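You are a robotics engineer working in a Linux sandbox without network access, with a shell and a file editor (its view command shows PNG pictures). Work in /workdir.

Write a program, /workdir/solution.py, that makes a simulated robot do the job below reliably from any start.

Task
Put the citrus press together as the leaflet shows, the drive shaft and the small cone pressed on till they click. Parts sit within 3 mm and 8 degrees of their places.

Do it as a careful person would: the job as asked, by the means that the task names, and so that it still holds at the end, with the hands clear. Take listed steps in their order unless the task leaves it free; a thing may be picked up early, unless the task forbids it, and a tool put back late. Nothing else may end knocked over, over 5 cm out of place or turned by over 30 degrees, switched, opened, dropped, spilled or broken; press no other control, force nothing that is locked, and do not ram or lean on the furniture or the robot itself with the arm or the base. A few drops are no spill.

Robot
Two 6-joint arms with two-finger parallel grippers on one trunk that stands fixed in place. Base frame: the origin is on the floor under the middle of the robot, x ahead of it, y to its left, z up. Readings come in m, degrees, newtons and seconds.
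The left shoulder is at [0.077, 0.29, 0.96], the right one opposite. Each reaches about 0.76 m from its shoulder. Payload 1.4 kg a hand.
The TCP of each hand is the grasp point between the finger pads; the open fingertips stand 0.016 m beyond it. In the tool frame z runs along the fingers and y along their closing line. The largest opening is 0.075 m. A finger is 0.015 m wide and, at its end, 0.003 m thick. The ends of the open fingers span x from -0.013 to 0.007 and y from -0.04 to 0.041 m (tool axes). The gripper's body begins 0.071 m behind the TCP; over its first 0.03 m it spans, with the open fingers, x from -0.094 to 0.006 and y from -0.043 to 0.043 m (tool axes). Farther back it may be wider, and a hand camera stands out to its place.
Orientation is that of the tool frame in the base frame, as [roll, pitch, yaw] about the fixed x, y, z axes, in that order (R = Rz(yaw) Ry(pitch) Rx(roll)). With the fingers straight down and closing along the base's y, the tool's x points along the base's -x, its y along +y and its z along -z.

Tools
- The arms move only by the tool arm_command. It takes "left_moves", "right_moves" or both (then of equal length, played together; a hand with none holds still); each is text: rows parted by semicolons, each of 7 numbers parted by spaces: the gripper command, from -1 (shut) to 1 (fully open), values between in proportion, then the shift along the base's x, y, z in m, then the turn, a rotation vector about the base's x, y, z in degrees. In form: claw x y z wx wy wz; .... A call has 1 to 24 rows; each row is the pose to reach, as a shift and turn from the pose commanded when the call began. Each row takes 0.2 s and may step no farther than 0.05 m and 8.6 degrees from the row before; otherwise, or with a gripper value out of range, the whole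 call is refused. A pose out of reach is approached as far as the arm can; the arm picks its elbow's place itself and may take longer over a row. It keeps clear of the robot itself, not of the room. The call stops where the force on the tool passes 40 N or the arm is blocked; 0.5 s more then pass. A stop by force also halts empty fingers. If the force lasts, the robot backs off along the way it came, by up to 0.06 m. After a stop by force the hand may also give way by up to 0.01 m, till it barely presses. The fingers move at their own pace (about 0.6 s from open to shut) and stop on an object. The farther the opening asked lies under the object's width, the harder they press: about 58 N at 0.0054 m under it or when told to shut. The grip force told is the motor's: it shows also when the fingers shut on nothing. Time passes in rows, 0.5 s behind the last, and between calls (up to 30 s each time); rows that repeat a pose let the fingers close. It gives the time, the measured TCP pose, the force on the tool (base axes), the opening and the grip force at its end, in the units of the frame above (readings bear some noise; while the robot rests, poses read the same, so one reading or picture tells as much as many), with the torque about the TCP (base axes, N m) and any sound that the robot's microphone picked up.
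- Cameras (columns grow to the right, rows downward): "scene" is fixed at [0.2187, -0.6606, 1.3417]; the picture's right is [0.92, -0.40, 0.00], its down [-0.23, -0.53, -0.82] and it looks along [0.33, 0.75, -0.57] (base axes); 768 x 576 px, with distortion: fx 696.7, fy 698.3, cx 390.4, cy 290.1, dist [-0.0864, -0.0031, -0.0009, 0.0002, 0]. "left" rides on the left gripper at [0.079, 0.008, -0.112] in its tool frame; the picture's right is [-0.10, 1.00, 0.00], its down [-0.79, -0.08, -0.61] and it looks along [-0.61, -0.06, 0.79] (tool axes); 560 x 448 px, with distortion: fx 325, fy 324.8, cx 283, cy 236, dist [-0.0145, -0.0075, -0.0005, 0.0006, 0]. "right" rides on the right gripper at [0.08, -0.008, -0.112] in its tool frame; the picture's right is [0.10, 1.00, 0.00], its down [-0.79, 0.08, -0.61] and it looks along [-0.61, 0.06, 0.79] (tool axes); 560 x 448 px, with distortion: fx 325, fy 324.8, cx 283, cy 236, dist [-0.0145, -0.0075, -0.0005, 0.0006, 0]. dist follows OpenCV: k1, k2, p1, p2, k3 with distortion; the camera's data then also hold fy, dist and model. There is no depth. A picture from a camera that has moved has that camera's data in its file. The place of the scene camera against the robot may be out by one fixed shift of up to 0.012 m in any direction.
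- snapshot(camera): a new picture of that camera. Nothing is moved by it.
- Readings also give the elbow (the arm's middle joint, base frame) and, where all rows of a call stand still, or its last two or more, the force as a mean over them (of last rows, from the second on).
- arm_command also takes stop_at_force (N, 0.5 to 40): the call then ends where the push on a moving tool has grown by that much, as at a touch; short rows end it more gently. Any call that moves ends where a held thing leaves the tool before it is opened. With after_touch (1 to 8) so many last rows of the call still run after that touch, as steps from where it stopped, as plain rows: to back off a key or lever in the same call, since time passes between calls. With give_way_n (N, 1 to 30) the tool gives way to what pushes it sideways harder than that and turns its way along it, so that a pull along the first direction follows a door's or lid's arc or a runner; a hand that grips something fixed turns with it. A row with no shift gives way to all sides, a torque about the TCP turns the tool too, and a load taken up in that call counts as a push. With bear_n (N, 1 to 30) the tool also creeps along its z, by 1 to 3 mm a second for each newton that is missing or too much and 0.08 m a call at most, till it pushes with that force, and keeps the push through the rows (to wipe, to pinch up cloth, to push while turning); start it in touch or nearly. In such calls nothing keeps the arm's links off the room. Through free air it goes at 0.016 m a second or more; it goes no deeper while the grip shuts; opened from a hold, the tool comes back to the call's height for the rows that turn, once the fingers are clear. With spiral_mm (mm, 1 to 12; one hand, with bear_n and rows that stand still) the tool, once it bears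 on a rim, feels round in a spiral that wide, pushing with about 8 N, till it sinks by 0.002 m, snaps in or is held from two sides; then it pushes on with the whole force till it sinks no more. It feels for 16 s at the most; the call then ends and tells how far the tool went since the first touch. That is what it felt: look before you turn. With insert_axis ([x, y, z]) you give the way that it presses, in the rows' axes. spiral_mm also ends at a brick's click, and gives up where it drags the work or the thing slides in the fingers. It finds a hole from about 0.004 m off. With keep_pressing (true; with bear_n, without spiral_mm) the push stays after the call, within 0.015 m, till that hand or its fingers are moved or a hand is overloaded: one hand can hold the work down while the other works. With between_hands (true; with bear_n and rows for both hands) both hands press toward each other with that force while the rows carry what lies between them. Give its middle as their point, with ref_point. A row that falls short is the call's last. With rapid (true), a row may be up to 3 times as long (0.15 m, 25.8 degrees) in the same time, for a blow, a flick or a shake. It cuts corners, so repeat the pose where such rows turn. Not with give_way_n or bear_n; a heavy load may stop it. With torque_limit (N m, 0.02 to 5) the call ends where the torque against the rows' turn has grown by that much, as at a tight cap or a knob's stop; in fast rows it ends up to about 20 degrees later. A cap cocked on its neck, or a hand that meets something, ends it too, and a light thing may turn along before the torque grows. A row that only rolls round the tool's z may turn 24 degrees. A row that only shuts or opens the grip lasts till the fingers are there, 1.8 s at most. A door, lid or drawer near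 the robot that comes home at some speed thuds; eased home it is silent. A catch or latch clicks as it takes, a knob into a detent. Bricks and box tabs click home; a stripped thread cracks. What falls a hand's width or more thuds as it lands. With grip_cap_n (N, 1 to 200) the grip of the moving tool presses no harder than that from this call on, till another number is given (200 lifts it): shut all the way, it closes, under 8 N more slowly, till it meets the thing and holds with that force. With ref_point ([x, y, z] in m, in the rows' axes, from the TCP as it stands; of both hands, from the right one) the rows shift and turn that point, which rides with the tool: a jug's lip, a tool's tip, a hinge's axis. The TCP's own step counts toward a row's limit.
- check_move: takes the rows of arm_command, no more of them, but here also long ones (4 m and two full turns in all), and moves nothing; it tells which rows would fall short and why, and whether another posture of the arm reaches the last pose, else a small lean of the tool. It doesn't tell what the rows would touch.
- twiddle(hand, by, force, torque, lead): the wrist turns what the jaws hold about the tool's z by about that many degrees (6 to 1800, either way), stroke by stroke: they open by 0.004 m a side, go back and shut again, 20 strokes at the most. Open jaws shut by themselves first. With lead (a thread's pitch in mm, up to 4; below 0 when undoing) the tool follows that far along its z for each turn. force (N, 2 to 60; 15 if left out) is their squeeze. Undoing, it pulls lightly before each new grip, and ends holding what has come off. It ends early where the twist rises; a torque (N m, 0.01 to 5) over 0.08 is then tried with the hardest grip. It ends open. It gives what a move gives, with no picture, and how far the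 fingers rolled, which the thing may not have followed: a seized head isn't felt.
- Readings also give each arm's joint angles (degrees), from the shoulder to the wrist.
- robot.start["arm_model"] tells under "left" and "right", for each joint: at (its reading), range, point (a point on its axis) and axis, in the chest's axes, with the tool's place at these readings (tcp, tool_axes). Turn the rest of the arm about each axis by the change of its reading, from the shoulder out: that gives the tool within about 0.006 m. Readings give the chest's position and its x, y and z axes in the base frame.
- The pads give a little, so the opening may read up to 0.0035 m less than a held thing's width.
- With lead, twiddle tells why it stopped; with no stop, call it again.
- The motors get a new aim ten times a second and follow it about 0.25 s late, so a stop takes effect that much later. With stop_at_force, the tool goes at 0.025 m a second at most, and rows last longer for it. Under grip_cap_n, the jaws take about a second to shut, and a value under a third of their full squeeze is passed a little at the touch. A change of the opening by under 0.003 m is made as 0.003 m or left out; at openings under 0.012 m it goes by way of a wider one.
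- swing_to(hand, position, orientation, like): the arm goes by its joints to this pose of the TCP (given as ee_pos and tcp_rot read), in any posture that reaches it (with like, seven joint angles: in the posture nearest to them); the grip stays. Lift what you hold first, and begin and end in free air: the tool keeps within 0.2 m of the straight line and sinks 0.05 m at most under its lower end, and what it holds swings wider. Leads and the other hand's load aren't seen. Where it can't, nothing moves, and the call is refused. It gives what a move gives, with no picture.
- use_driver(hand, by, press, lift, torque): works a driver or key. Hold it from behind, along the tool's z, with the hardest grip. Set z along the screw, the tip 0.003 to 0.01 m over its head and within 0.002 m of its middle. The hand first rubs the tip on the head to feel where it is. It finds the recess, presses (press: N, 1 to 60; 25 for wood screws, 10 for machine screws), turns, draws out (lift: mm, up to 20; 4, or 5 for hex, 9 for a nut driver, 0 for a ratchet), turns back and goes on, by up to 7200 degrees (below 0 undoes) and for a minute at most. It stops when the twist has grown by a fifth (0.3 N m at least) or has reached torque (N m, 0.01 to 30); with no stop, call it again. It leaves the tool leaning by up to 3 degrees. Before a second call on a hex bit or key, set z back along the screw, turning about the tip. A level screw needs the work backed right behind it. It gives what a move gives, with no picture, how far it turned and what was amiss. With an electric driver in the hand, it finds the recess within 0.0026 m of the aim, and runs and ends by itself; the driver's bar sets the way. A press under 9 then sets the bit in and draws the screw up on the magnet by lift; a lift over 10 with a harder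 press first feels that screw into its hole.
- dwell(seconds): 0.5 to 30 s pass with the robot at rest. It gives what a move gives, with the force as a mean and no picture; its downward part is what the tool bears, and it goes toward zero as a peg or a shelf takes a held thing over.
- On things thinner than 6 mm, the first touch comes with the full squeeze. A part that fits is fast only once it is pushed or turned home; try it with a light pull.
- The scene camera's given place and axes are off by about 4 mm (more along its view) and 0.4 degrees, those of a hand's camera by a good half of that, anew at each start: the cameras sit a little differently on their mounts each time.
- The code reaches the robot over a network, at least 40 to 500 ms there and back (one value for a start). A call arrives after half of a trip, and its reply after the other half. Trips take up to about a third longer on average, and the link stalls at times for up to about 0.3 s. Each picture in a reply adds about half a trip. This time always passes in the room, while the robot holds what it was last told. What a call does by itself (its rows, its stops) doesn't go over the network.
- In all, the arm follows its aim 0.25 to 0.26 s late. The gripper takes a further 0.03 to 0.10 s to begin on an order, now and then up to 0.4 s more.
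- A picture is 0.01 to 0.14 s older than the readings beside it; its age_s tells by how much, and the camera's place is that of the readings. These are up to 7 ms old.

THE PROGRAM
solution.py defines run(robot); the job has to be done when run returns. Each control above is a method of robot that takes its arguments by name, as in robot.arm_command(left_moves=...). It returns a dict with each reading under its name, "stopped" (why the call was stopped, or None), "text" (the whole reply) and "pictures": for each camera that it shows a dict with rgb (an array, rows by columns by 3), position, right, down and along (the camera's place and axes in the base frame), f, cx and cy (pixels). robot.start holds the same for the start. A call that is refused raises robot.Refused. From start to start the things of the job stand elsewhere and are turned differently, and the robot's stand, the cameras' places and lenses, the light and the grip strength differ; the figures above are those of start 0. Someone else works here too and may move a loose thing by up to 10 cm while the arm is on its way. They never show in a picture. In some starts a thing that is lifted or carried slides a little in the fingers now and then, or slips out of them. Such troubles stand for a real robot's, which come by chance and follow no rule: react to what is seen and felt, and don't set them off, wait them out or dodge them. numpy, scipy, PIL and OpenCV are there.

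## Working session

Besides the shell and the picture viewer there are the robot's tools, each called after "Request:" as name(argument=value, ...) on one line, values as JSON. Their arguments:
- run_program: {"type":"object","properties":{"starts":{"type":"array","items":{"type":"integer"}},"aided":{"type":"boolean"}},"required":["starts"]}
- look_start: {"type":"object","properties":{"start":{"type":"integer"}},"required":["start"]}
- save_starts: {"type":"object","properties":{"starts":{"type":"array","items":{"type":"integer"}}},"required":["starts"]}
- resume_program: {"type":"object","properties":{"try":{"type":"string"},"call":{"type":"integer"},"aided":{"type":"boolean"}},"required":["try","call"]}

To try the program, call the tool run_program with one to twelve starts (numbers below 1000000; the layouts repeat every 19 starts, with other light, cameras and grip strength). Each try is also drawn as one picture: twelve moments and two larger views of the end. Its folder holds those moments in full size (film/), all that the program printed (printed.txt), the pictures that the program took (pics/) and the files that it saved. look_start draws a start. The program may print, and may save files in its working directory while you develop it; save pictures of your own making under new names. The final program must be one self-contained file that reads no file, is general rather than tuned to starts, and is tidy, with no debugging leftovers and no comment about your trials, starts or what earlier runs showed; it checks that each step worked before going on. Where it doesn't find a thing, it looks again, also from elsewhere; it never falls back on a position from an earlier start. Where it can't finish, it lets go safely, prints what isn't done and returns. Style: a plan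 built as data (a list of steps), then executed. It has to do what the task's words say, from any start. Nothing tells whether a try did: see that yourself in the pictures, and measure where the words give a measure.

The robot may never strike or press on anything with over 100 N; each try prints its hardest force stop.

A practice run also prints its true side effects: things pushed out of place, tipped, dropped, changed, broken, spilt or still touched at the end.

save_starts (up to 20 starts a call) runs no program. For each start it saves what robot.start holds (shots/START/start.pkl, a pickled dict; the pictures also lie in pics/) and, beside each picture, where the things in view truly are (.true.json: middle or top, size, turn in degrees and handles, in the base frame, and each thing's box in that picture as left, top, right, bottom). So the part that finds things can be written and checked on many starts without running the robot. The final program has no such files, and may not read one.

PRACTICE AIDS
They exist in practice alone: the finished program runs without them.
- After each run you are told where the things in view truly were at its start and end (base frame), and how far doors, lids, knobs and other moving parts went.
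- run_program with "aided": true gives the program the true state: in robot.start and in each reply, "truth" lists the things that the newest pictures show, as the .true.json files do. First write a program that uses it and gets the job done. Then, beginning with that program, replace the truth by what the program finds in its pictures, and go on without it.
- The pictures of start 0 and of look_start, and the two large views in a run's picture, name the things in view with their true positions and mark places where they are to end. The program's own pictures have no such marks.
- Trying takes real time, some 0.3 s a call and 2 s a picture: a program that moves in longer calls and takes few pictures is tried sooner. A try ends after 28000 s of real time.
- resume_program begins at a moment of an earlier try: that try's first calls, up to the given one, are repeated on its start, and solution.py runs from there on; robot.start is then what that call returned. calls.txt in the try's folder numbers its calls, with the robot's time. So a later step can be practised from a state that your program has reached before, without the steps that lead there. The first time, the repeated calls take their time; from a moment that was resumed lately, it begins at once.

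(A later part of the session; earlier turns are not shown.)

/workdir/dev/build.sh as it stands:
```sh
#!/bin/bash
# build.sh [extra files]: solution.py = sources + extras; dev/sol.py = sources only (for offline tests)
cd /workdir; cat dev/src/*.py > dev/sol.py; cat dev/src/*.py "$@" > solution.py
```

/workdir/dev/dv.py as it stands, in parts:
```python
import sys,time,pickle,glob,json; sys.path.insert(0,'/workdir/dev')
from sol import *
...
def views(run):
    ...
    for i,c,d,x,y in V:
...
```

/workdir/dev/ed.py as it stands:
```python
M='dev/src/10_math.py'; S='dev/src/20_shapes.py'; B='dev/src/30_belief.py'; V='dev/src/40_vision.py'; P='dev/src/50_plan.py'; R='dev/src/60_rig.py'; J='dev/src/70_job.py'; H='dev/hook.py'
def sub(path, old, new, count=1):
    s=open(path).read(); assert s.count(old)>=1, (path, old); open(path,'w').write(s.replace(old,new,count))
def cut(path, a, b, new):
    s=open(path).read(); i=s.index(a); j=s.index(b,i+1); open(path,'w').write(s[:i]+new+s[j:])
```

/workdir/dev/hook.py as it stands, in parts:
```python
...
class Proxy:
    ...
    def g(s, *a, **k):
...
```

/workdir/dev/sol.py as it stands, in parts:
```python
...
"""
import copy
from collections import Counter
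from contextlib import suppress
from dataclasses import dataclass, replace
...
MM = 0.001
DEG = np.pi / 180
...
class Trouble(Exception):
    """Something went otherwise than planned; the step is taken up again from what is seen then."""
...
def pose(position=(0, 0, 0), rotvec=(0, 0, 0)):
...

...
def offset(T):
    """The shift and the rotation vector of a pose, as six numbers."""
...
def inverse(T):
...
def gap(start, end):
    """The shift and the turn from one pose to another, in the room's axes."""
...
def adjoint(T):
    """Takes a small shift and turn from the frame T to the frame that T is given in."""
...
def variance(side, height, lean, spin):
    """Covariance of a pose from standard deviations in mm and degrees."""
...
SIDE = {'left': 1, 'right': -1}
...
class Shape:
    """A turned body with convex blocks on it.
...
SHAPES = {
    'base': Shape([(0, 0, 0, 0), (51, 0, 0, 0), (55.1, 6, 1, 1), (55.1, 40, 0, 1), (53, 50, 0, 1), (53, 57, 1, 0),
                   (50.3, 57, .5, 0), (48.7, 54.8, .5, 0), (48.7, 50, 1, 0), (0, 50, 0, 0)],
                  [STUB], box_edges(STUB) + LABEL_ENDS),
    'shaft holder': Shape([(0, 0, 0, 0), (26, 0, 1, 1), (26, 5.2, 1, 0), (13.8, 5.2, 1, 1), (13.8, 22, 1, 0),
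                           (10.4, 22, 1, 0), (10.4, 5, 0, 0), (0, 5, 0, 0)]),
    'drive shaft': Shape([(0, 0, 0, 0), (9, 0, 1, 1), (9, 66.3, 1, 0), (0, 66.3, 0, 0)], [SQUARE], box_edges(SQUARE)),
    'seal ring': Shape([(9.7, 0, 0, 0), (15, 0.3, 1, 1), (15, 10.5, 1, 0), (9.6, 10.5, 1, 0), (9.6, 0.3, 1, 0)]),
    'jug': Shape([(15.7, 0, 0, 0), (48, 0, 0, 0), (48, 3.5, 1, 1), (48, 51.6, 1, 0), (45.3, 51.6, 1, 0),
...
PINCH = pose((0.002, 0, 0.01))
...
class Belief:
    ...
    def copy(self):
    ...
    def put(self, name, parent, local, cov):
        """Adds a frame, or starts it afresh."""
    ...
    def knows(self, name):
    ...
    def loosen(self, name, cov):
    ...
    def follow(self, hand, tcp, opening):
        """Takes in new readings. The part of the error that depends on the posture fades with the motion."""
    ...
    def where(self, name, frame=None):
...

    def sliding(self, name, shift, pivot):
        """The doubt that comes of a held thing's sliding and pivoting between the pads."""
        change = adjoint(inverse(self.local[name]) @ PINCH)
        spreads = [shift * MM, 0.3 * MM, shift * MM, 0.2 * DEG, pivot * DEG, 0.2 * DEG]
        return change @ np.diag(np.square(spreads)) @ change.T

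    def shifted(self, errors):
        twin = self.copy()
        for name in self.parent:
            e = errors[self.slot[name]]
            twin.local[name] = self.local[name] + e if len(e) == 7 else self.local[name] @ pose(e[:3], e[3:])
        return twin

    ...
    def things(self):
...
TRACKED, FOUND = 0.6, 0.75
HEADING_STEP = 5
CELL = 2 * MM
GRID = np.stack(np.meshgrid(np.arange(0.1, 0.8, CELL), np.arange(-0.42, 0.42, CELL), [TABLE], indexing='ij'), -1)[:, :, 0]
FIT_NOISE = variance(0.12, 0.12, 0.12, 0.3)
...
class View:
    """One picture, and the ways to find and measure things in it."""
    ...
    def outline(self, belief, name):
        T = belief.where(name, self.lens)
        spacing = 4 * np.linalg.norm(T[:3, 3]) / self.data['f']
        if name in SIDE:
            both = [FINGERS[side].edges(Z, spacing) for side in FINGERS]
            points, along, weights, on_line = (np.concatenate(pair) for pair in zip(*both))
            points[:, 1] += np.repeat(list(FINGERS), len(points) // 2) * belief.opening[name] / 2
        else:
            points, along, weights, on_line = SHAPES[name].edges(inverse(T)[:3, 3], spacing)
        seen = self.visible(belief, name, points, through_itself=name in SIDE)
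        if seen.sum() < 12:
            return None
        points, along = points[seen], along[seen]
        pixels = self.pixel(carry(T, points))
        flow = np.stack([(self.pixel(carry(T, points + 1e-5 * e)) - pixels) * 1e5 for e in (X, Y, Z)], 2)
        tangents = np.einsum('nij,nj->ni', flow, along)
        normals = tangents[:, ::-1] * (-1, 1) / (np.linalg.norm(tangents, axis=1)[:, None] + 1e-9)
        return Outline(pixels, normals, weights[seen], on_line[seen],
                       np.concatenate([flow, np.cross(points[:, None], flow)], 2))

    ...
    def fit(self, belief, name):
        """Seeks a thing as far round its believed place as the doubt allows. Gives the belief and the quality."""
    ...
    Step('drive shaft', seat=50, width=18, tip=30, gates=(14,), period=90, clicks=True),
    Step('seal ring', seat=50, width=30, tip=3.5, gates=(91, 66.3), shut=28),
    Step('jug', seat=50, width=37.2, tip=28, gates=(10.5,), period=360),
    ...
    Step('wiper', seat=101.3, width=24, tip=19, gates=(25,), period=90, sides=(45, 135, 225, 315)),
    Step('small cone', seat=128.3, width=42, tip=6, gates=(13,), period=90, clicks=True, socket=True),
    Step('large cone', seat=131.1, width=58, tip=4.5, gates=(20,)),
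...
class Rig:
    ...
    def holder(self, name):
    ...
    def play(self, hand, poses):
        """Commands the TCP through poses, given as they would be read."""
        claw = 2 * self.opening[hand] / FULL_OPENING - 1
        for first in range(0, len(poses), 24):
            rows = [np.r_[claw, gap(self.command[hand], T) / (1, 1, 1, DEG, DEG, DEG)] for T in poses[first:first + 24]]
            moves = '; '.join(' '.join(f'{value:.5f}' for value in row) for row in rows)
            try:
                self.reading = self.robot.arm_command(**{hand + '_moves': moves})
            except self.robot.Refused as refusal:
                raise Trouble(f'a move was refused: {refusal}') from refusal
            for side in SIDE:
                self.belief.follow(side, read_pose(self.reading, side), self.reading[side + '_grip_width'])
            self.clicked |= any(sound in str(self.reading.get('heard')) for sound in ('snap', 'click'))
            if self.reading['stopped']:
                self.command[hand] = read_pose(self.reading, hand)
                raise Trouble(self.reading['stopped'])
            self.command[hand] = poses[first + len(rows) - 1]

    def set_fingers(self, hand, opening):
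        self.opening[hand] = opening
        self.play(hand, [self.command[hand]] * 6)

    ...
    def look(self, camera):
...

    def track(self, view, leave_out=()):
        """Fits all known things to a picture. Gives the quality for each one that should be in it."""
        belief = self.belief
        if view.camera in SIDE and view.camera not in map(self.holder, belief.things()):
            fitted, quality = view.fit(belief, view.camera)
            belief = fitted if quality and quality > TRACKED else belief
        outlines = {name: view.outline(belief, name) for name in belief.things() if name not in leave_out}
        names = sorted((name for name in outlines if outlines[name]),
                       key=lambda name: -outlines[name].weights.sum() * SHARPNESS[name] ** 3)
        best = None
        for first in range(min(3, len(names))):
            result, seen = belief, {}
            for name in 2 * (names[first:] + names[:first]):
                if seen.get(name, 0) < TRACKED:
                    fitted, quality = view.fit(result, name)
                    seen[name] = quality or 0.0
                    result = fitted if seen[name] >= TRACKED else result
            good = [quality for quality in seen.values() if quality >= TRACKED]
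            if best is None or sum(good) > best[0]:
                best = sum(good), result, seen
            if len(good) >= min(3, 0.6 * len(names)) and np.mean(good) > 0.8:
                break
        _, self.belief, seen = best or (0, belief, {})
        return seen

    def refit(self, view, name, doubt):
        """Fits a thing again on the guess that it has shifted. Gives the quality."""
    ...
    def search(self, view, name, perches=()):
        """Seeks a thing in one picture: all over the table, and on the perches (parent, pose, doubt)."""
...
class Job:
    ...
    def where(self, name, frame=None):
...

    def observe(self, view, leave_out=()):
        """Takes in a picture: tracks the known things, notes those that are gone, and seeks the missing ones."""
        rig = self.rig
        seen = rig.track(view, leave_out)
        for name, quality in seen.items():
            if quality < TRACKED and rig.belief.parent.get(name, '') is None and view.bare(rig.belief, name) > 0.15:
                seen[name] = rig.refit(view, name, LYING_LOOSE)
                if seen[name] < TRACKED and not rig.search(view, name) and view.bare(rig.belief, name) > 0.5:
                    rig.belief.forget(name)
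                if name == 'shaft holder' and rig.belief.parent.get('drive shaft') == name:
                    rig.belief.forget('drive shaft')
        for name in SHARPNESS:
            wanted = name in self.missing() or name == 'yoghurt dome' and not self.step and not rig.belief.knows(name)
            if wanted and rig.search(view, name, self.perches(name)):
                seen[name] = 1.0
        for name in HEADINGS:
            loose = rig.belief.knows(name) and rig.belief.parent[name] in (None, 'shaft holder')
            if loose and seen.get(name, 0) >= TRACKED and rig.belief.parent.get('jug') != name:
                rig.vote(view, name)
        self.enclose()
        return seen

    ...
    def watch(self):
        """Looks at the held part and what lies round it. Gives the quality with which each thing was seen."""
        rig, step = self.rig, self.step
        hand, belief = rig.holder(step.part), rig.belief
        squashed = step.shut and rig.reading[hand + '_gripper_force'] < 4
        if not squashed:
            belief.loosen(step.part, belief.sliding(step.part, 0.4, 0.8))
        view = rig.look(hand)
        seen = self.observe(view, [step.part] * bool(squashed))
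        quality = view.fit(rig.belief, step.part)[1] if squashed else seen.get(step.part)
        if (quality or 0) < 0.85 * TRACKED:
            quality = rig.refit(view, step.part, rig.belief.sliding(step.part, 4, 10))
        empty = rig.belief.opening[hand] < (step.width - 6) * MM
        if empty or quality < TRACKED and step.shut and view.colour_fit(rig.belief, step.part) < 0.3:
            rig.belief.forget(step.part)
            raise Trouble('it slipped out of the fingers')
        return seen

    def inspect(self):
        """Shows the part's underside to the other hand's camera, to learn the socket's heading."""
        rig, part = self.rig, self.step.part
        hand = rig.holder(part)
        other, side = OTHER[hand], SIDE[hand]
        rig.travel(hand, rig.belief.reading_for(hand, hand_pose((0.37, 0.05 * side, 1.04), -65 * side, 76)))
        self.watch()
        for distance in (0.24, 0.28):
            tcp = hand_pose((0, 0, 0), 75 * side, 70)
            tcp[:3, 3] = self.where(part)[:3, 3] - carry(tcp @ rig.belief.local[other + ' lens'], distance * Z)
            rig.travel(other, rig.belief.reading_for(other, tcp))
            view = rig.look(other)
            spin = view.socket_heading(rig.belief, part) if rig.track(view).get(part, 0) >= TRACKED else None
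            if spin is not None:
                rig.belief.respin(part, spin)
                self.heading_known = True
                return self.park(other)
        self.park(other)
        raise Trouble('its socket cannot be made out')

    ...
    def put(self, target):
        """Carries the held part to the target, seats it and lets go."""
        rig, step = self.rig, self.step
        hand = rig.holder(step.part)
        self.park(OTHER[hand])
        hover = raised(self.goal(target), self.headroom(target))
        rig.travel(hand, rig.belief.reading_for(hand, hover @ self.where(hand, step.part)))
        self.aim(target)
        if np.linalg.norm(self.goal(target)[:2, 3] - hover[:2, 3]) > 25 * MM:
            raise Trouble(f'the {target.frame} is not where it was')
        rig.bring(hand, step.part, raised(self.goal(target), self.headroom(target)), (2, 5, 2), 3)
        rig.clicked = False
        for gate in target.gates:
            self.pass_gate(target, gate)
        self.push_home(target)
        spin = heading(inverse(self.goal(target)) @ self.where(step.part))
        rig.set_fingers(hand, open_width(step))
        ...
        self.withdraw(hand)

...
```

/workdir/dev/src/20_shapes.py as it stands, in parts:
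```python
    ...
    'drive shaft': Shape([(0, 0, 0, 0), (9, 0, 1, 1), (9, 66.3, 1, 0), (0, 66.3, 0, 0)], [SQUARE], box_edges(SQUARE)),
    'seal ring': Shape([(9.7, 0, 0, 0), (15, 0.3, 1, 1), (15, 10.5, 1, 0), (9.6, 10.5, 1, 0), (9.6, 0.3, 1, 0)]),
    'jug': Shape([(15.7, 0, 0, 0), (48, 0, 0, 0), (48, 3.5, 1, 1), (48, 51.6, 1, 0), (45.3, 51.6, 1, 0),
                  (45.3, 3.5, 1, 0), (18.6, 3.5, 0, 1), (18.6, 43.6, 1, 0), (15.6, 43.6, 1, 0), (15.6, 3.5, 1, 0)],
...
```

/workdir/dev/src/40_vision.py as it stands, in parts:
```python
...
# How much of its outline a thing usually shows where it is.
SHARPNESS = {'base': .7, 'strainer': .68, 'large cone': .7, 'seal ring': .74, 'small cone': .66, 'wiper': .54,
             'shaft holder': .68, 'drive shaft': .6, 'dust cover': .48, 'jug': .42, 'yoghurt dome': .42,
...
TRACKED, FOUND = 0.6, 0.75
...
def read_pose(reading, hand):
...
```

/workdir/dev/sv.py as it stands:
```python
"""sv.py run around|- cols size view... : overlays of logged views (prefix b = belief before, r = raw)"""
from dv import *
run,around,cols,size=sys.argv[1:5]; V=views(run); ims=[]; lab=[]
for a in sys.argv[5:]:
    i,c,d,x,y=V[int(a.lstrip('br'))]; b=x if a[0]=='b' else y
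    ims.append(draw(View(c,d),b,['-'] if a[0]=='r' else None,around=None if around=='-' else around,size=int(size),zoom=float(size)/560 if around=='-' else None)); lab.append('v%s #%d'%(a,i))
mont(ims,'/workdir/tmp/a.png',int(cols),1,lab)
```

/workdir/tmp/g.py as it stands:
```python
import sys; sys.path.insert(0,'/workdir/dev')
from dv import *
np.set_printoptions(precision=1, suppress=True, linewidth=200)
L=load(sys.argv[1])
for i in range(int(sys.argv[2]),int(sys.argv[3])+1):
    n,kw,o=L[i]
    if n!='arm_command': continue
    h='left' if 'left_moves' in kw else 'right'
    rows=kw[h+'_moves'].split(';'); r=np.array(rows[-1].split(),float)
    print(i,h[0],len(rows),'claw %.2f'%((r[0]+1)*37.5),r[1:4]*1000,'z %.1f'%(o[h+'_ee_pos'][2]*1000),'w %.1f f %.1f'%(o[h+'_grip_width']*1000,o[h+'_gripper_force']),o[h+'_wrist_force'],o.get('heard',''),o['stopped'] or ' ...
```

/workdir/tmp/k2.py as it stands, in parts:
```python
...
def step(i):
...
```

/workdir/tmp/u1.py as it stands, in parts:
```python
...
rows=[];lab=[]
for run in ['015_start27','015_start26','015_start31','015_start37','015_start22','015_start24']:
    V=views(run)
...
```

```bash
cd /workdir && python - <<'E'
import sys; sys.path.insert(0,'dev')
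from ed import *
sub(V,"""        points, along = points[seen], along[seen]
        pixels =""","""        points, along = points[seen], along[seen]
        if name == 'seal ring' and belief.parent[name] in SIDE:
            across = belief.local[name][1, :3]
            points = points - SQUASH * np.outer(points @ across, across)
        pixels =""")
sub(V,"HEADING_STEP = 5\n","HEADING_STEP = 5\nSQUASH = 0.05       # how much narrower the ring is between the fingers\n")
cut(B,"    def sliding(","    def shifted(",'''    def sliding(self, name, shift, pivot):
        """The doubt that comes of a held thing's sliding, mostly downward, and pivoting between the pads."""
        change = adjoint(inverse(self.local[name]) @ PINCH)
        spread = np.diag(np.square([0.3 * shift * MM, 0.3 * MM, 0.3 * shift * MM, 0.2 * DEG, pivot * DEG, 0.2 * DEG]))
        down = self.where(self.parent[name])[2, :3] * (1, 0, 1) * shift * MM
        spread[:3, :3] += np.outer(down, down)
        return change @ spread @ change.T

''')
E
dev/build.sh dev/hook.py
cat > tmp/r2.py <<'E'
import sys; sys.path.insert(0,'/workdir/dev')
from dv import *
import sol
np.set_printoptions(precision=1, suppress=True, linewidth=200)
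N='seal ring'
VAR={'old':[(9.7, 0, 0, 0), (15, 0.3, 1, 1), (15, 10.5, 1, 0), (9.6, 10.5, 1, 0), (9.6, 0.3, 1, 0)],
'cham':[(13.8,0,0,0),(15.05,0.3,1,1),(15.05,9.4,.7,0),(13.8,10.7,.7,0),(10.7,10.7,.7,0),(9.5,9.4,.5,0),(9.5,4.5,1,0)],
'mid':[(13.8,0,0,0),(15.05,0.3,1,1),(15.05,9.4,0,0),(14.6,10.2,1,0),(9.9,10.3,1,0),(9.5,9.4,0,0),(9.5,4.5,1,0)],
'old+funnel':[(13.8,0,0,0),(15.05,0.3,1,1),(15.05,10,1,0),(9.6,10,1,0),(9.5,4.5,1,0)],
}
data=[]
for run in ['015_start22','015_start24','015_start26','015_start31','015_start37']:
    V=views(run); first=None
    for k,(i,c,d,x,y) in enumerate(V):
        if c=='scene' or not y.knows(N) or k>45: continue
        par=y.parent[N]; dist=np.linalg.norm(y.where(N,c+' lens')[:3,3])
        if par==c:
            if first is None: first=x.copy(); n=0
            n+=1
            if n>4: continue
            b=y.copy(); b.put(N,c,first.local[N],np.zeros((6,6))); b.loosen(N,variance(.7,.7,1,1)); data.append((run[-2:],k,'held',View(c,d),b))
        elif par is None and dist<0.3 or par=='base' and y.parent.get('jug')!='base' and dist<0.3:
            first=None; b=y.copy()
            if par=='base': b.put(N,'base',pose(0.05*Z),variance(.7,.7,1,1))
            else: b.loosen(N,variance(2,.2,.1,1))
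            data.append((run[-2:],k,par or 'table',View(c,d),b))
for tag,k,kind,v,b in data:
    if v.outline(b,N) is None: continue
    s='%s %2d %-5s '%(tag,k,kind)
    for n,prof in VAR.items():
        sol.SHAPES[N]=Shape(prof); t=b.copy()
        if kind=='held': t.loosen(N,t.sliding(N,4,10))
        f,q=v.fit(t,N); g=gap(t.where(N),f.where(N)) if kind!='base' else offset(f.local[N])-(0,0,.05,0,0,0)
        s+='| %.2f h%4.1f z%5.1f t%4.1f '%(q,np.hypot(*g[:2])*1000,g[2]*1000,np.hypot(*g[3:5])/DEG)
    print(s)
E
python tmp/r2.py
```

```text
22  5 table | 0.94 h 0.3 z -0.2 t 0.0 | 0.89 h 0.8 z -0.0 t 0.0 | 0.89 h 0.3 z -0.1 t 0.0 | 0.99 h 0.6 z -0.2 t 0.0 
22  6 table | 0.95 h 0.9 z -0.4 t 0.0 | 0.82 h 1.1 z -0.0 t 0.0 | 0.78 h 0.9 z -0.2 t 0.0 | 0.94 h 1.1 z -0.2 t 0.0 
22  7 table | 0.97 h 0.4 z -0.2 t 0.0 | 0.80 h 0.9 z -0.0 t 0.0 | 0.84 h 0.4 z -0.1 t 0.0 | 0.97 h 0.7 z -0.2 t 0.0 
22 11 table | 0.78 h 0.7 z -0.4 t 0.1 | 0.84 h 0.6 z  0.1 t 0.0 | 0.77 h 0.7 z -0.0 t 0.1 | 0.88 h 0.8 z -0.1 t 0.1 
22 12 table | 0.85 h 1.1 z -0.3 t 0.0 | 0.71 h 0.4 z  0.2 t 0.0 | 0.70 h 0.6 z  0.1 t 0.1 | 0.80 h 0.8 z  0.0 t 0.1 
22 13 held  | 0.76 h 1.9 z -0.6 t 1.5 | 0.74 h 1.5 z  1.2 t 0.3 | 0.65 h 0.3 z  0.5 t 1.5 | 0.75 h 0.7 z  0.8 t 0.7 
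22 14 held  | 0.78 h 2.2 z -0.7 t 1.4 | 0.79 h 1.0 z  0.9 t 0.2 | 0.71 h 0.3 z  0.7 t 1.0 | 0.78 h 0.2 z  0.6 t 0.8 
22 15 held  | 0.77 h 1.6 z -0.5 t 1.5 | 0.73 h 1.9 z  1.3 t 0.3 | 0.64 h 0.1 z  0.5 t 1.6 | 0.75 h 0.8 z  0.8 t 0.8 
22 16 held  | 0.70 h 0.6 z -0.0 t 1.5 | 0.68 h 3.4 z  1.9 t 0.1 | 0.63 h 0.4 z  0.7 t 2.1 | 0.73 h 2.1 z  1.4 t 0.9 
22 17 base  | 1.03 h 0.7 z -0.6 t 0.3 | 0.86 h 0.4 z  0.1 t 0.4 | 0.95 h 0.9 z  0.5 t 1.1 | 1.00 h 0.5 z -0.5 t 0.2 
22 21 base  | 0.91 h 0.8 z  0.6 t 0.7 | 1.04 h 0.7 z  0.7 t 0.1 | 0.88 h 0.8 z  0.8 t 1.1 | 0.92 h 0.8 z  0.6 t 0.7 
22 22 base  | 0.91 h 0.5 z -0.8 t 0.4 | 0.94 h 0.4 z -0.1 t 0.3 | 0.89 h 0.5 z -0.1 t 1.5 | 0.98 h 0.6 z -0.5 t 0.4 
22 23 base  | 0.79 h 0.9 z -0.4 t 0.6 | 0.77 h 0.5 z  0.0 t 0.7 | 0.86 h 0.5 z  0.1 t 1.7 | 0.84 h 0.6 z -0.0 t 0.7 
22 24 base  | 0.88 h 0.5 z -0.6 t 0.0 | 0.83 h 0.4 z  0.0 t 0.6 | 0.86 h 0.4 z  0.1 t 0.9 | 0.93 h 0.5 z -0.2 t 0.2 
22 25 base  | 0.96 h 0.4 z -0.8 t 0.9 | 0.84 h 0.4 z  0.4 t 1.0 | 0.91 h 0.5 z  0.3 t 2.3 | 0.97 h 0.4 z -0.6 t 0.8 
22 26 base  | 0.51 h 0.3 z -0.8 t 1.3 | 0.49 h 0.5 z  0.4 t 0.3 | 0.52 h 0.6 z  0.3 t 0.7 | 0.54 h 0.3 z -0.4 t 0.5 
24 11 table | 0.91 h 1.0 z -0.3 t 0.0 | 0.82 h 0.7 z  0.2 t 0.0 | 0.76 h 0.9 z  0.1 t 0.1 | 0.85 h 0.9 z -0.0 t 0.1 
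24 12 table | 0.81 h 1.1 z -0.2 t 0.2 | 0.79 h 0.2 z  0.2 t 0.1 | 0.75 h 0.4 z  0.1 t 0.1 | 0.86 h 0.7 z  0.0 t 0.1 
24 13 held  | 0.82 h 1.9 z  0.8 t 0.4 | 0.82 h 1.2 z  0.8 t 0.7 | 0.77 h 3.1 z  1.4 t 0.4 | 0.72 h 2.7 z  1.4 t 1.2 
24 14 held  | 0.94 h 1.6 z  0.5 t 1.4 | 0.83 h 0.9 z  0.5 t 0.3 | 0.85 h 3.1 z  1.3 t 0.6 | 0.78 h 3.9 z  1.5 t 1.5 
24 15 held  | 0.81 h 1.8 z  0.6 t 1.4 | 0.69 h 1.2 z  0.7 t 0.5 | 0.81 h 2.8 z  1.3 t 0.7 | 0.78 h 3.0 z  1.4 t 1.8 
24 16 held  | 0.90 h 2.3 z  0.6 t 1.8 | 0.80 h 1.8 z  0.8 t 0.1 | 0.88 h 4.1 z  1.6 t 0.9 | 0.76 h 4.8 z  1.8 t 1.9 
24 24 base  | 0.86 h 0.8 z -0.6 t 1.8 | 1.01 h 0.5 z  0.1 t 0.5 | 0.86 h 0.8 z -0.0 t 2.4 | 0.99 h 0.8 z -0.2 t 1.2 
24 25 base  | 0.74 h 0.7 z -0.4 t 1.9 | 0.89 h 0.4 z  0.2 t 0.4 | 0.83 h 0.7 z  0.1 t 2.1 | 0.90 h 0.6 z -0.0 t 1.4 
24 26 base  | 0.84 h 1.0 z -0.3 t 1.8 | 1.02 h 0.5 z  0.3 t 0.2 | 0.83 h 0.8 z  0.2 t 2.4 | 0.98 h 0.8 z  0.1 t 1.0 
24 31 base  | 1.02 h 0.1 z -0.6 t 1.0 | 0.86 h 0.1 z  0.3 t 0.3 | 0.94 h 0.2 z  0.4 t 2.7 | 1.03 h 0.4 z -0.6 t 1.1 
24 32 base  | 0.50 h 0.2 z -0.6 t 2.6 | 0.45 h 0.7 z  0.9 t 2.4 | 0.50 h 0.4 z  0.5 t 1.4 | 0.47 h 0.3 z -0.1 t 3.1 
26 11 table | 0.84 h 0.3 z -0.1 t 0.1 | 0.75 h 0.6 z  0.5 t 0.1 | 0.67 h 0.1 z  0.1 t 0.1 | 0.92 h 0.2 z  0.3 t 0.1 
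26 13 held  | 0.65 h 4.7 z  0.1 t 1.5 | 0.74 h 3.4 z -0.1 t 1.2 | 0.65 h 5.1 z  0.4 t 1.0 | 0.54 h 6.0 z  0.7 t 1.1 
26 14 held  | 0.81 h 3.2 z -2.3 t 3.1 | 0.75 h 2.2 z -2.5 t 3.4 | 0.82 h 3.8 z -1.9 t 2.8 | 0.69 h 5.0 z -1.6 t 2.9 
26 15 held  | 0.84 h 3.1 z -2.4 t 3.2 | 0.77 h 2.3 z -2.6 t 3.4 | 0.83 h 3.8 z -2.1 t 2.9 | 0.70 h 4.6 z -1.9 t 2.9 
26 16 held  | 0.55 h 0.7 z  6.3 t 4.9 | 0.39 h 0.8 z  6.0 t 4.8 | 0.50 h 1.7 z  6.4 t 4.7 | 0.52 h 2.0 z  6.7 t 4.9 
31 11 table | 0.83 h 1.0 z -0.4 t 0.0 | 0.84 h 0.9 z  0.1 t 0.0 | 0.78 h 1.0 z  0.1 t 0.1 | 0.88 h 1.0 z -0.1 t 0.0 
31 12 table | 0.88 h 0.9 z -0.2 t 0.0 | 0.76 h 0.5 z  0.1 t 0.0 | 0.72 h 0.4 z  0.2 t 0.1 | 0.76 h 0.7 z  0.0 t 0.1 
31 13 held  | 0.73 h 3.4 z -0.5 t 1.6 | 0.73 h 0.6 z  0.8 t 0.4 | 0.62 h 0.4 z  1.3 t 0.7 | 0.66 h 1.3 z  0.6 t 0.8 
31 14 held  | 0.79 h 3.4 z -0.6 t 0.7 | 0.79 h 0.8 z  0.7 t 0.4 | 0.73 h 0.4 z  1.3 t 1.0 | 0.76 h 1.8 z  0.3 t 0.6 
31 15 held  | 0.83 h 3.2 z -0.7 t 1.0 | 0.71 h 0.5 z  0.9 t 0.3 | 0.70 h 1.4 z  0.4 t 0.8 | 0.79 h 1.4 z  0.4 t 0.6 
31 16 held  | 0.69 h 0.3 z  0.8 t 1.1 | 0.74 h 2.4 z  2.0 t 0.4 | 0.67 h 1.1 z  1.6 t 1.7 | 0.75 h 2.1 z  2.0 t 0.5 
31 34 table | 0.93 h 0.1 z -0.0 t 0.0 | 0.80 h 0.1 z  0.5 t 0.0 | 0.72 h 0.1 z  0.1 t 0.1 | 0.92 h 0.0 z  0.2 t 0.0 
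31 35 table | 0.86 h 0.2 z  0.1 t 0.0 | 0.70 h 0.7 z  0.5 t 0.1 | 0.64 h 0.4 z  0.3 t 0.1 | 0.77 h 0.4 z  0.4 t 0.0 
31 36 held  | 0.78 h 2.1 z -0.5 t 1.7 | 0.75 h 0.2 z  0.6 t 0.1 | 0.54 h 0.5 z  0.5 t 2.0 | 0.69 h 0.7 z  0.3 t 0.8 
31 37 held  | 0.80 h 0.9 z  0.6 t 1.8 | 0.88 h 0.2 z  0.7 t 0.2 | 0.75 h 2.2 z  1.6 t 1.4 | 0.73 h 1.9 z  1.2 t 2.4 
31 38 held  | 0.67 h 1.5 z  1.3 t 0.8 | 0.83 h 0.2 z  0.7 t 0.2 | 0.75 h 0.1 z  0.2 t 3.3 | 0.72 h 1.6 z  1.0 t 3.5 
31 39 held  | 0.64 h 5.0 z  2.5 t 2.0 | 0.70 h 4.8 z  2.6 t 0.2 | 0.65 h 6.1 z  3.3 t 1.2 | 0.53 h 6.5 z  3.3 t 2.6 
31 40 base  | 1.00 h 0.3 z -0.6 t 0.2 | 0.89 h 0.2 z  0.3 t 0.4 | 0.97 h 0.4 z  0.5 t 0.9 | 1.00 h 0.2 z -0.4 t 0.1 
31 41 base  | 0.90 h 0.8 z -0.6 t 0.5 | 0.92 h 0.3 z  0.1 t 0.2 | 0.88 h 0.2 z  0.1 t 1.4 | 1.01 h 0.6 z -0.2 t 0.3 
31 42 base  | 0.78 h 0.5 z  0.0 t 1.7 | 0.79 h 0.3 z  0.3 t 0.3 | 0.87 h 0.3 z  0.4 t 2.0 | 0.88 h 0.3 z  0.4 t 1.2 
31 43 base  | 0.87 h 0.8 z -0.4 t 0.6 | 0.84 h 0.3 z  0.2 t 0.4 | 0.88 h 0.4 z  0.1 t 1.2 | 0.93 h 0.5 z  0.0 t 0.5 
31 44 base  | 0.84 h 0.9 z -0.4 t 1.4 | 0.94 h 0.2 z  0.4 t 0.3 | 0.86 h 0.6 z  0.3 t 2.3 | 0.98 h 0.4 z  0.2 t 0.9 
31 45 base  | 0.81 h 0.2 z -0.2 t 1.2 | 0.82 h 0.2 z  0.3 t 0.4 | 0.82 h 0.2 z  0.1 t 1.2 | 0.86 h 0.2 z  0.1 t 0.9 
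37 11 table | 0.80 h 0.8 z -0.4 t 0.0 | 0.86 h 0.7 z  0.1 t 0.0 | 0.77 h 0.8 z -0.1 t 0.1 | 0.85 h 0.8 z -0.1 t 0.0 
37 12 table | 0.72 h 1.1 z -0.3 t 0.0 | 0.67 h 0.4 z  0.2 t 0.0 | 0.58 h 0.7 z -0.0 t 0.1 | 0.71 h 0.8 z -0.0 t 0.0 
37 13 held  | 0.71 h 5.2 z -1.9 t 1.5 | 0.69 h 1.5 z  0.1 t 0.5 | 0.57 h 4.3 z -1.3 t 2.0 | 0.74 h 3.2 z -0.7 t 1.4 
37 14 held  | 0.76 h 0.4 z  0.2 t 1.2 | 0.82 h 1.5 z -0.0 t 0.1 | 0.77 h 1.8 z  1.3 t 1.2 | 0.70 h 0.9 z  0.9 t 1.8 
37 15 held  | 0.76 h 1.6 z  1.0 t 1.7 | 0.79 h 2.0 z -0.2 t 0.3 | 0.79 h 1.7 z  1.2 t 1.7 | 0.71 h 3.1 z  1.7 t 3.0 
37 16 held  | 0.64 h 3.0 z  1.3 t 2.4 | 0.66 h 3.0 z  1.7 t 0.0 | 0.65 h 4.5 z  2.4 t 1.2 | 0.56 h 4.9 z  2.4 t 2.6 
37 17 base  | 1.01 h 0.5 z -0.8 t 0.1 | 0.84 h 0.2 z  0.1 t 0.7 | 0.88 h 0.7 z  0.3 t 1.3 | 0.97 h 0.3 z -0.6 t 0.1 
37 21 base  | 1.01 h 0.7 z -0.6 t 0.3 | 0.78 h 0.4 z  0.2 t 0.6 | 0.90 h 0.7 z  0.4 t 0.7 | 0.98 h 0.5 z -0.5 t 0.3 
37 22 base  | 0.46 h 0.7 z -0.7 t 1.6 | 0.46 h 0.6 z  0.4 t 0.8 | 0.45 h 0.6 z  0.2 t 1.7 | 0.53 h 0.6 z -0.3 t 1.1 
```

```bash
cd /workdir && grep -n "SQUASH\|label_votes\|LABEL_ENDS\|mostly downward" dev/src/*.py && cat tmp/t1.py && grep -n "seal ring" runs/015_start31/printed.txt | head; sed -n '/PICK seal ring/,/DONE/p' runs/015_start24/printed.txt | cut -c1-210 | grep -v " v[0-9]" | head -60
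```

```text
dev/src/20_shapes.py:149:LABEL_ENDS = list(np.stack([arc(55.2, height, -121, -59, 2) for height in (16, 30)], 1))
dev/src/20_shapes.py:159:                  [STUB], box_edges(STUB) + LABEL_ENDS),
dev/src/30_belief.py:133:        """The doubt that comes of a held thing's sliding, mostly downward, and pivoting between the pads."""
dev/src/40_vision.py:41:SQUASH = 0.05       # how much narrower the ring is between the fingers
dev/src/40_vision.py:127:            points = points - SQUASH * np.outer(points @ across, across)
dev/src/40_vision.py:237:    def label_votes(self, belief):
dev/src/40_vision.py:251:        guess, votes = belief.copy(), self.label_votes(belief) if name == 'base' else np.zeros(len(angles))
import sys; sys.path.insert(0,'dev')
from dv import *
for s in map(int,sys.argv[1:]):
    st,T=shot(s); b=first_belief(st); t0=time.time()
    for cam in ('scene','left','right'):
        v=View(cam,st['pictures'][cam]); out=[]
        for n in ORDER:
            if b.knows(n): continue
            if n=='drive shaft':
                if not b.knows('shaft holder'): continue
                f,q=v.try_at(b,n,'shaft holder',pose(5*MM*Z),variance(.7,.3,.7,8))
            else: f,q=v.find(b,n)
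            if q:
                e=np.hypot(*(f.where(n)[:2,3]-T[n]['centre'][:2]))*1000 if n in T else -1
                if q>0.55 and (e>20 or e<0): out.append('FALSE? %s %.2f(%d)'%(short(n),q,e))
                elif e<20 and q<=FOUND: out.append('weak %s %.2f'%(short(n),q))
                if q>FOUND: b=f
        print(s,cam,' '.join(out),'| missing',[short(n) for n in ORDER if not b.knows(n)],flush=True)
5:#0   search s seal ring (None, array([364.3, -71.2, 740. ]))
43:#47 PICK seal ring right cost 2.9 yaw 29 lean 36 stop None
60:seal ring: stopped in row 4 (right hand): the held thing left the tool; the commanded pose is now the measured one
79:seal ring: it does not go home
98:seal ring: it does not go home
117:seal ring: it does not go home
125:seal ring: it needs another grip
126:#210 PICK seal ring left cost 2.8 yaw -59 lean 36 stop None
#42 PICK seal ring left cost 3.3 yaw -59 lean 43 stop None
#55    in hand [ 6.4 -0.1 18.4] lean 43.1 w 28.0 f 1.0
#58    in hand [ 6.4 -0.1 18.4] lean 43.1 w 28.0 f 1.6
#60   thread 98 True [ 1.4 97.7  0.6]
#61    in hand [ 6.4 -0.1 18.4] lean 43.1 w 28.0 f 0.8
#65   thread 87 True [ 0.2 87.9  0.2]
#67 l {} F [0.3, 0.1, 0.3] w 0.0276 55.5 ['stopped in row 2 (left hand): the held thing left the tool; the commanded pose is now the measured one']
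seal ring: stopped in row 2 (left hand): the held thing left the tool; the commanded pose is now the measured one
#70    in hand [ 6.8  0.3 18.2] lean 44.0 w 27.6 f 54.9
#72    in hand [ 7.1  0.5 17.7] lean 44.3 w 27.6 f 55.2
#75   thread 98 True [ 0.5 98.3  0.4]
#76    in hand [ 7.2  0.6 17.5] lean 44.1 w 27.6 f 54.8
#80   thread 87 True [ 1.5 85.5  0.5]
#83   thread 73.3 True [ 0.6 71.7  0.1]
#84    in hand [ 7.2  0.5 17.4] lean 43.7 w 27.6 f 55.1
#91   thread 62.3 False [ 1.3 65.5  0.8]
#92   WIGGLE [ -3.1  -0.4 -13.4   0.8   1.   -0. ]
#95   thread 73.3 True [ 0.5 74.3  0.3]
#96    in hand [ 7.3  0.5 17.3] lean 44.2 w 27.6 f 55.3
#107   thread 62.3 True [ 0.4 61.5  0.2]
#114   thread 3 True [0.5 3.2 0.2]
#115   press 4 F [0.4, -0.34, 2.88] moved [-1.2  1.3 -4.3  0.2  0.2 -0. ]
#116   home [0.9 0.6 0.1]
#123 DONE rins in base: [-0.5 -0.1 49.5] tilt 1.5 head 105.0 t 248 real 414
```

```bash
cd /workdir && python - <<'E'
import sys; sys.path.insert(0,'dev')
from ed import *
cut(S,"    'seal ring': Shape(","    'jug': Shape(","""    'seal ring': Shape([(13.8, 0, 0, 0), (15.05, 0.3, 1, 1), (15.05, 9.4, .7, 0), (13.8, 10.7, .7, 0),
                        (10.7, 10.7, .7, 0), (9.5, 9.4, .5, 0), (9.5, 4.5, 1, 0)]),
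""")
sub(V,"'seal ring': .74","'seal ring': .66")
sub(P,"gates=(91, 66.3)","gates=(91, 63.5)")
sub(P,"width=42, tip=6,","width=42, tip=7,")
sub(M,"import copy\n","import copy\nimport re\n")
cut(R,"        for first in range(0, len(poses), 24):","    def set_fingers(","""        while poses:
            rows = [np.r_[claw, gap(self.command[hand], T) / (1, 1, 1, DEG, DEG, DEG)] for T in poses[:24]]
            moves = '; '.join(' '.join(f'{value:.5f}' for value in row) for row in rows)
            width = self.belief.opening[hand]
            try:
                self.reading = self.robot.arm_command(**{hand + '_moves': moves})
            except self.robot.Refused as refusal:
                raise Trouble(f'a move was refused: {refusal}') from refusal
            for side in SIDE:
                self.belief.follow(side, read_pose(self.reading, side), self.reading[side + '_grip_width'])
            self.clicked |= any(sound in str(self.reading.get('heard')) for sound in ('snap', 'click'))
            stop = self.reading['stopped'] or 'out of reach' in self.reading['text'] and 'the arm cannot get there'
            self.command[hand] = read_pose(self.reading, hand) if stop else poses[len(rows) - 1]
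            # A soft part that only eases its press on the pads is reported lost, though the fingers stay as they were.
            false_alarm = stop and re.search(r'row (\\d+).*left the tool', stop)
            if stop and not (false_alarm and self.belief.opening[hand] > width - 3 * MM):
                raise Trouble(stop)
            poses = poses[int(false_alarm[1]) if stop else 24:]

""")
# tracking without leave_out
sub(R,"def track(self, view, leave_out=()):","def track(self, view):")
sub(R," for name in belief.things() if name not in leave_out}"," for name in belief.things()}")
sub(J,"def observe(self, view, leave_out=()):","def observe(self, view):")
sub(J,"rig.track(view, leave_out)","rig.track(view)")
cut(J,"        hand, belief = rig.holder(step.part), rig.belief\n","        empty =","""        hand = rig.holder(step.part)
        rig.belief.loosen(step.part, rig.belief.sliding(step.part, 0.6, 0.8))
        view = rig.look(hand)
        seen = self.observe(view)
        quality = seen.get(step.part, 0)
        if quality < TRACKED:
            quality = rig.refit(view, step.part, rig.belief.sliding(step.part, 4, 10))
""")
E
dev/build.sh dev/hook.py; tail -42 runs/015_start22/printed.txt | cut -c1-190 | grep -v "^Traceback" | head -34
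```

```text
#329   search l dust cover (None, array([ 441.6, -162.9,  740. ]))
#329 PICK dust cover left cost 2.4 yaw -44 lean 43 stop None
#331  v59 l basb 0.48(4.9) strs 0.86(4.9) covd 0.17(6.1) jugj 0.62(4.8)
dust cover: it does not look as it should
#335  v60 l basb 0.89(3.4) strs 0.99(3.4) rins 0.24(3.4) wipw 0.66(3.4) conl 0.99(3.4) jugj 0.88(3.4)
#335   search l dust cover False
#338  v61 r basb 0.94(2.5) strs 1.06(2.4) hols 1.13(2.1) conl 1.11(2.4) wipw 0.81(2.4) jugj 0.77(2.5) rins 0.43(2.5) domy 0.91(2.6)
#338   search r dust cover False
#339  v62 s strs 1.09(0.4) basb 0.92(0.4) conl 1.07(0.4) jugj 0.88(0.4) wipw 0.69(0.4)
#339   search s dust cover (None, array([ 401.5, -126.4,  740. ]))
#339 PICK dust cover right cost 2.4 yaw 45 lean 36 stop None
#341  v63 r basb 0.51(1.2) covd 0.93(1.1) strs 0.90(1.2) hols 1.12(1.4) rins 0.36(1.2) jugj 0.74(1.2) conl 0.98(1.2) wipw 0.52(1.2) domy 1.05(1.1) cons 0.44(1.2) shad 0.68(1.2)
#344  v64 r basb 0.40(0.8) covd 0.90(0.5) strs 0.88(0.8) hols 1.09(0.6) rins 0.38(0.8) wipw 0.75(0.8) conl 0.90(0.8) jugj 0.73(0.8) domy 1.17(1.0) cons 0.67(0.8) shad 1.01(0.8)
#351  v65 r basb 0.41(0.9) covd 0.89(0.5) hols 1.13(0.3) strs 0.83(0.7) jugj 0.49(0.8) rins 0.06(0.8) conl 0.96(0.6) wipw 0.65(0.7) domy 1.00(0.6)
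#351    in hand [52.9 -0.1 82. ] lean 35.9 w 20.5 f 50.6
#353 r {} F [0.2, -0.5, -1.7] w 0.0 39.4 ['heard: thud', 'stopped in row 5 (right hand): the held thing left the tool; the commanded pose is now the measured one']
dust cover: stopped in row 5 (right hand): the held thing left the tool; the commanded pose is now the measured one
#354  v66 r covd 0.23(0.0) strs 0.99(2.5) conl 1.02(2.5) domy 1.02(2.7) wipw 0.78(2.5)
#354   refit dust cover 0.19
dust cover: it slipped out of the fingers
#355 r {} F [0.9, 0.3, -0.3] w 0.0 39.0 ['heard: thud']
#357  v67 l basb 0.93(2.0) strs 1.02(1.7) rins 0.26(1.9) wipw 0.66(1.7) conl 0.96(1.7) jugj 0.98(1.9)
#357   search l dust cover False
#360  v68 r strs 1.05(2.1) basb 0.98(2.0) hols 1.10(1.3) conl 1.06(2.2) wipw 0.74(2.1) jugj 0.80(2.0) rins 0.44(2.1) domy 0.93(0.5)
#360   search r dust cover False
#361  v69 s strs 1.09(0.1) basb 0.90(0.1) conl 1.07(0.1) jugj 0.91(0.1) wipw 0.76(0.1)
#361   search s dust cover False
#364  v70 l basb 0.97(1.5) strs 0.97(1.6) jugj 0.64(1.5) rins 0.34(1.5)
#364   search l dust cover ('base', array([506.9, -28.7, 847.5]))
#364 PICK dust cover left cost 2.4 yaw -35 lean 43 stop None
#366  v71 l covd 0.29(2.1) conl 1.03(2.2) strs 0.77(2.1)
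dust cover: it does not look as it should
#368  v72 l basb 0.93(3.0) strs 1.00(2.8) rins 0.22(2.9) wipw 0.71(2.8) conl 0.97(2.8) jugj 0.92(2.9)
#368   search l dust cover False
```

```bash
cd /workdir && tail -9 runs/015_start22/printed.txt | cut -c1-190; cd dev; python sv.py 015_start22 "dust cover" 5 320 70 r70 56 57 r57 64 65 r65 63 && cp ../tmp/a.png ../tmp/b.png; grep -n "PICK dust\|DONE cov" ../runs/015_start{24,31,37}/printed.txt | cut -c1-150; cd ..; python tmp/g.py 015_start22 317 322;  python tmp/g.py 015_start22 348 355
```

```text
#368   search l dust cover False
#371  v73 r strs 1.05(1.8) basb 0.96(1.7) hols 1.15(1.4) conl 1.06(1.9) wipw 0.77(1.8) jugj 0.75(1.8) rins 0.43(1.8) domy 0.82(0.8)
#371   search r dust cover False
#372  v74 s strs 1.09(0.0) basb 0.89(0.0) conl 1.06(0.0) jugj 0.90(0.0) wipw 0.77(0.0)
#372   search s dust cover False
#375  v75 l basb 0.97(2.1) strs 0.98(1.5) jugj 0.62(1.8) rins 0.33(1.8)
#375   search l dust cover ('base', array([506.5, -28.3, 849.5]))
#375 DONE covd in base: [  0.2  -1.2 109.3] tilt 2.8 head 0.0 t 695 real 1093
The citrus press is together.
../runs/015_start24/printed.txt:182:#342 PICK dust cover right cost 1.8 yaw 14 lean 29 stop None
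../runs/015_start24/printed.txt:197:#375 DONE covd in base: [  0.7  -0.8 111.3] tilt 0.6 head 90.1 t 722 real 1192
../runs/015_start31/printed.txt:248:#476 PICK dust cover left cost 2.4 yaw -45 lean 43 stop None
../runs/015_start31/printed.txt:263:#520 DONE covd in base: [ -0.3  -0.4 111.3] tilt 0.4 head 179.7 t 819 real 1377
../runs/015_start37/printed.txt:151:#291 PICK dust cover right cost 1.5 yaw 15 lean 22 stop None
../runs/015_start37/printed.txt:166:#328 DONE covd in base: [  0.4  -0.5 111. ] tilt 0.2 head 105.2 t 499 real 882
317 r 3 claw 37.00 [  0.2   0.3 -17.6] z 839.5 w 36.6 f 0.1 [0.5, 0.0, -0.1]  
319 r 2 claw 37.00 [-0.5 -0.5 -8.5] z 831.0 w 36.6 f 0.1 [0.1, 0.1, 1.0]  
320 r 6 claw 0.00 [0. 0. 0.] z 830.6 w 20.2 f 50.7 [-0.2, 0.7, 0.4]  
321 r 6 claw 0.00 [ 0.1  0.  44.9] z 869.5 w 0.0 f 39.7 [-0.1, 0.2, -2.7]  stopped in row 5 (right hand): the held thing left the tool; the commanded pose is now the measured one
322 r 2 claw 0.00 [0. 0. 2.] z 868.7 w 0.0 f 39.4 [0.0, 0.9, -0.8]  
348 r 2 claw 37.00 [-1.9 -0.5  0.1] z 831.7 w 37.0 f 0.0 [-2.8, -2.2, -1.1]  
349 r 6 claw 0.00 [0. 0. 0.] z 832.1 w 20.5 f 50.8 [-1.0, 0.2, 0.3]  
350 r 6 claw 0.00 [ 0.1  0.  45. ] z 872.4 w 20.5 f 50.6 [0.4, -0.8, -1.7]  
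352 r 9 claw 0.00 [ -3.9  -1.9 149.4] z 1021.4 w 20.5 f 51.3 [0.1, -0.4, -2.2]  
353 r 9 claw 0.00 [111.8  98.   -1.6] z 1036.5 w 0.0 f 39.4 [0.2, -0.5, -1.7] thud stopped in row 5 (right hand): the held thing left the tool; the commanded pose is now the measured one
355 r 17 claw 0.00 [-196.9 -363.8  -66.5] z 969.8 w 0.0 f 39.0 [0.9, 0.3, -0.3] thud Traceback (most recent call last):
  File "/workdir/dev/sv.py", line 6, in <module>
    ims.append(draw(View(c,d),b,['-'] if a[0]=='r' else None,around=None if around=='-' else around,size=int(size),zoom=float(size)/560 if around=='-' else None)); lab.append('v%s #%d'%(a,i))
               ~~~~^^^^^^^^^^^^^^^^^^^^^^^^^^^^^^^^^^^^^^^^^^^^^^^^^^^^^^^^^^^^^^^^^^^^^^^^^^^^^^^^^^^^^^^^^^^^^^^^^^^^^^^^^^^^^^^^^^^^^^^^^^^^^^^^^^^^^^^^^^^^^^
  File "/workdir/dev/dv.py", line 21, in draw
    P=v.pixel(carry(b.where(around,v.lens),SHAPES[around].skin(0.005))); lo,hi=P.min(0),P.max(0); c=(lo+hi)/2; k=zoom or size/((hi-lo).max()*1.15+14); dim=(size,size)
                    ~~~~~~~^^^^^^^^^^^^^^^
  File "/workdir/dev/sol.py", line 470, in where
    return inverse(self.where(frame)) @ self.where(name)
                                        ~~~~~~~~~~^^^^^^
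  File "/workdir/dev/sol.py", line 474, in where
    raise Trouble(f'the {name} is not where it was')
sol.Trouble: the dust cover is not where it was
```

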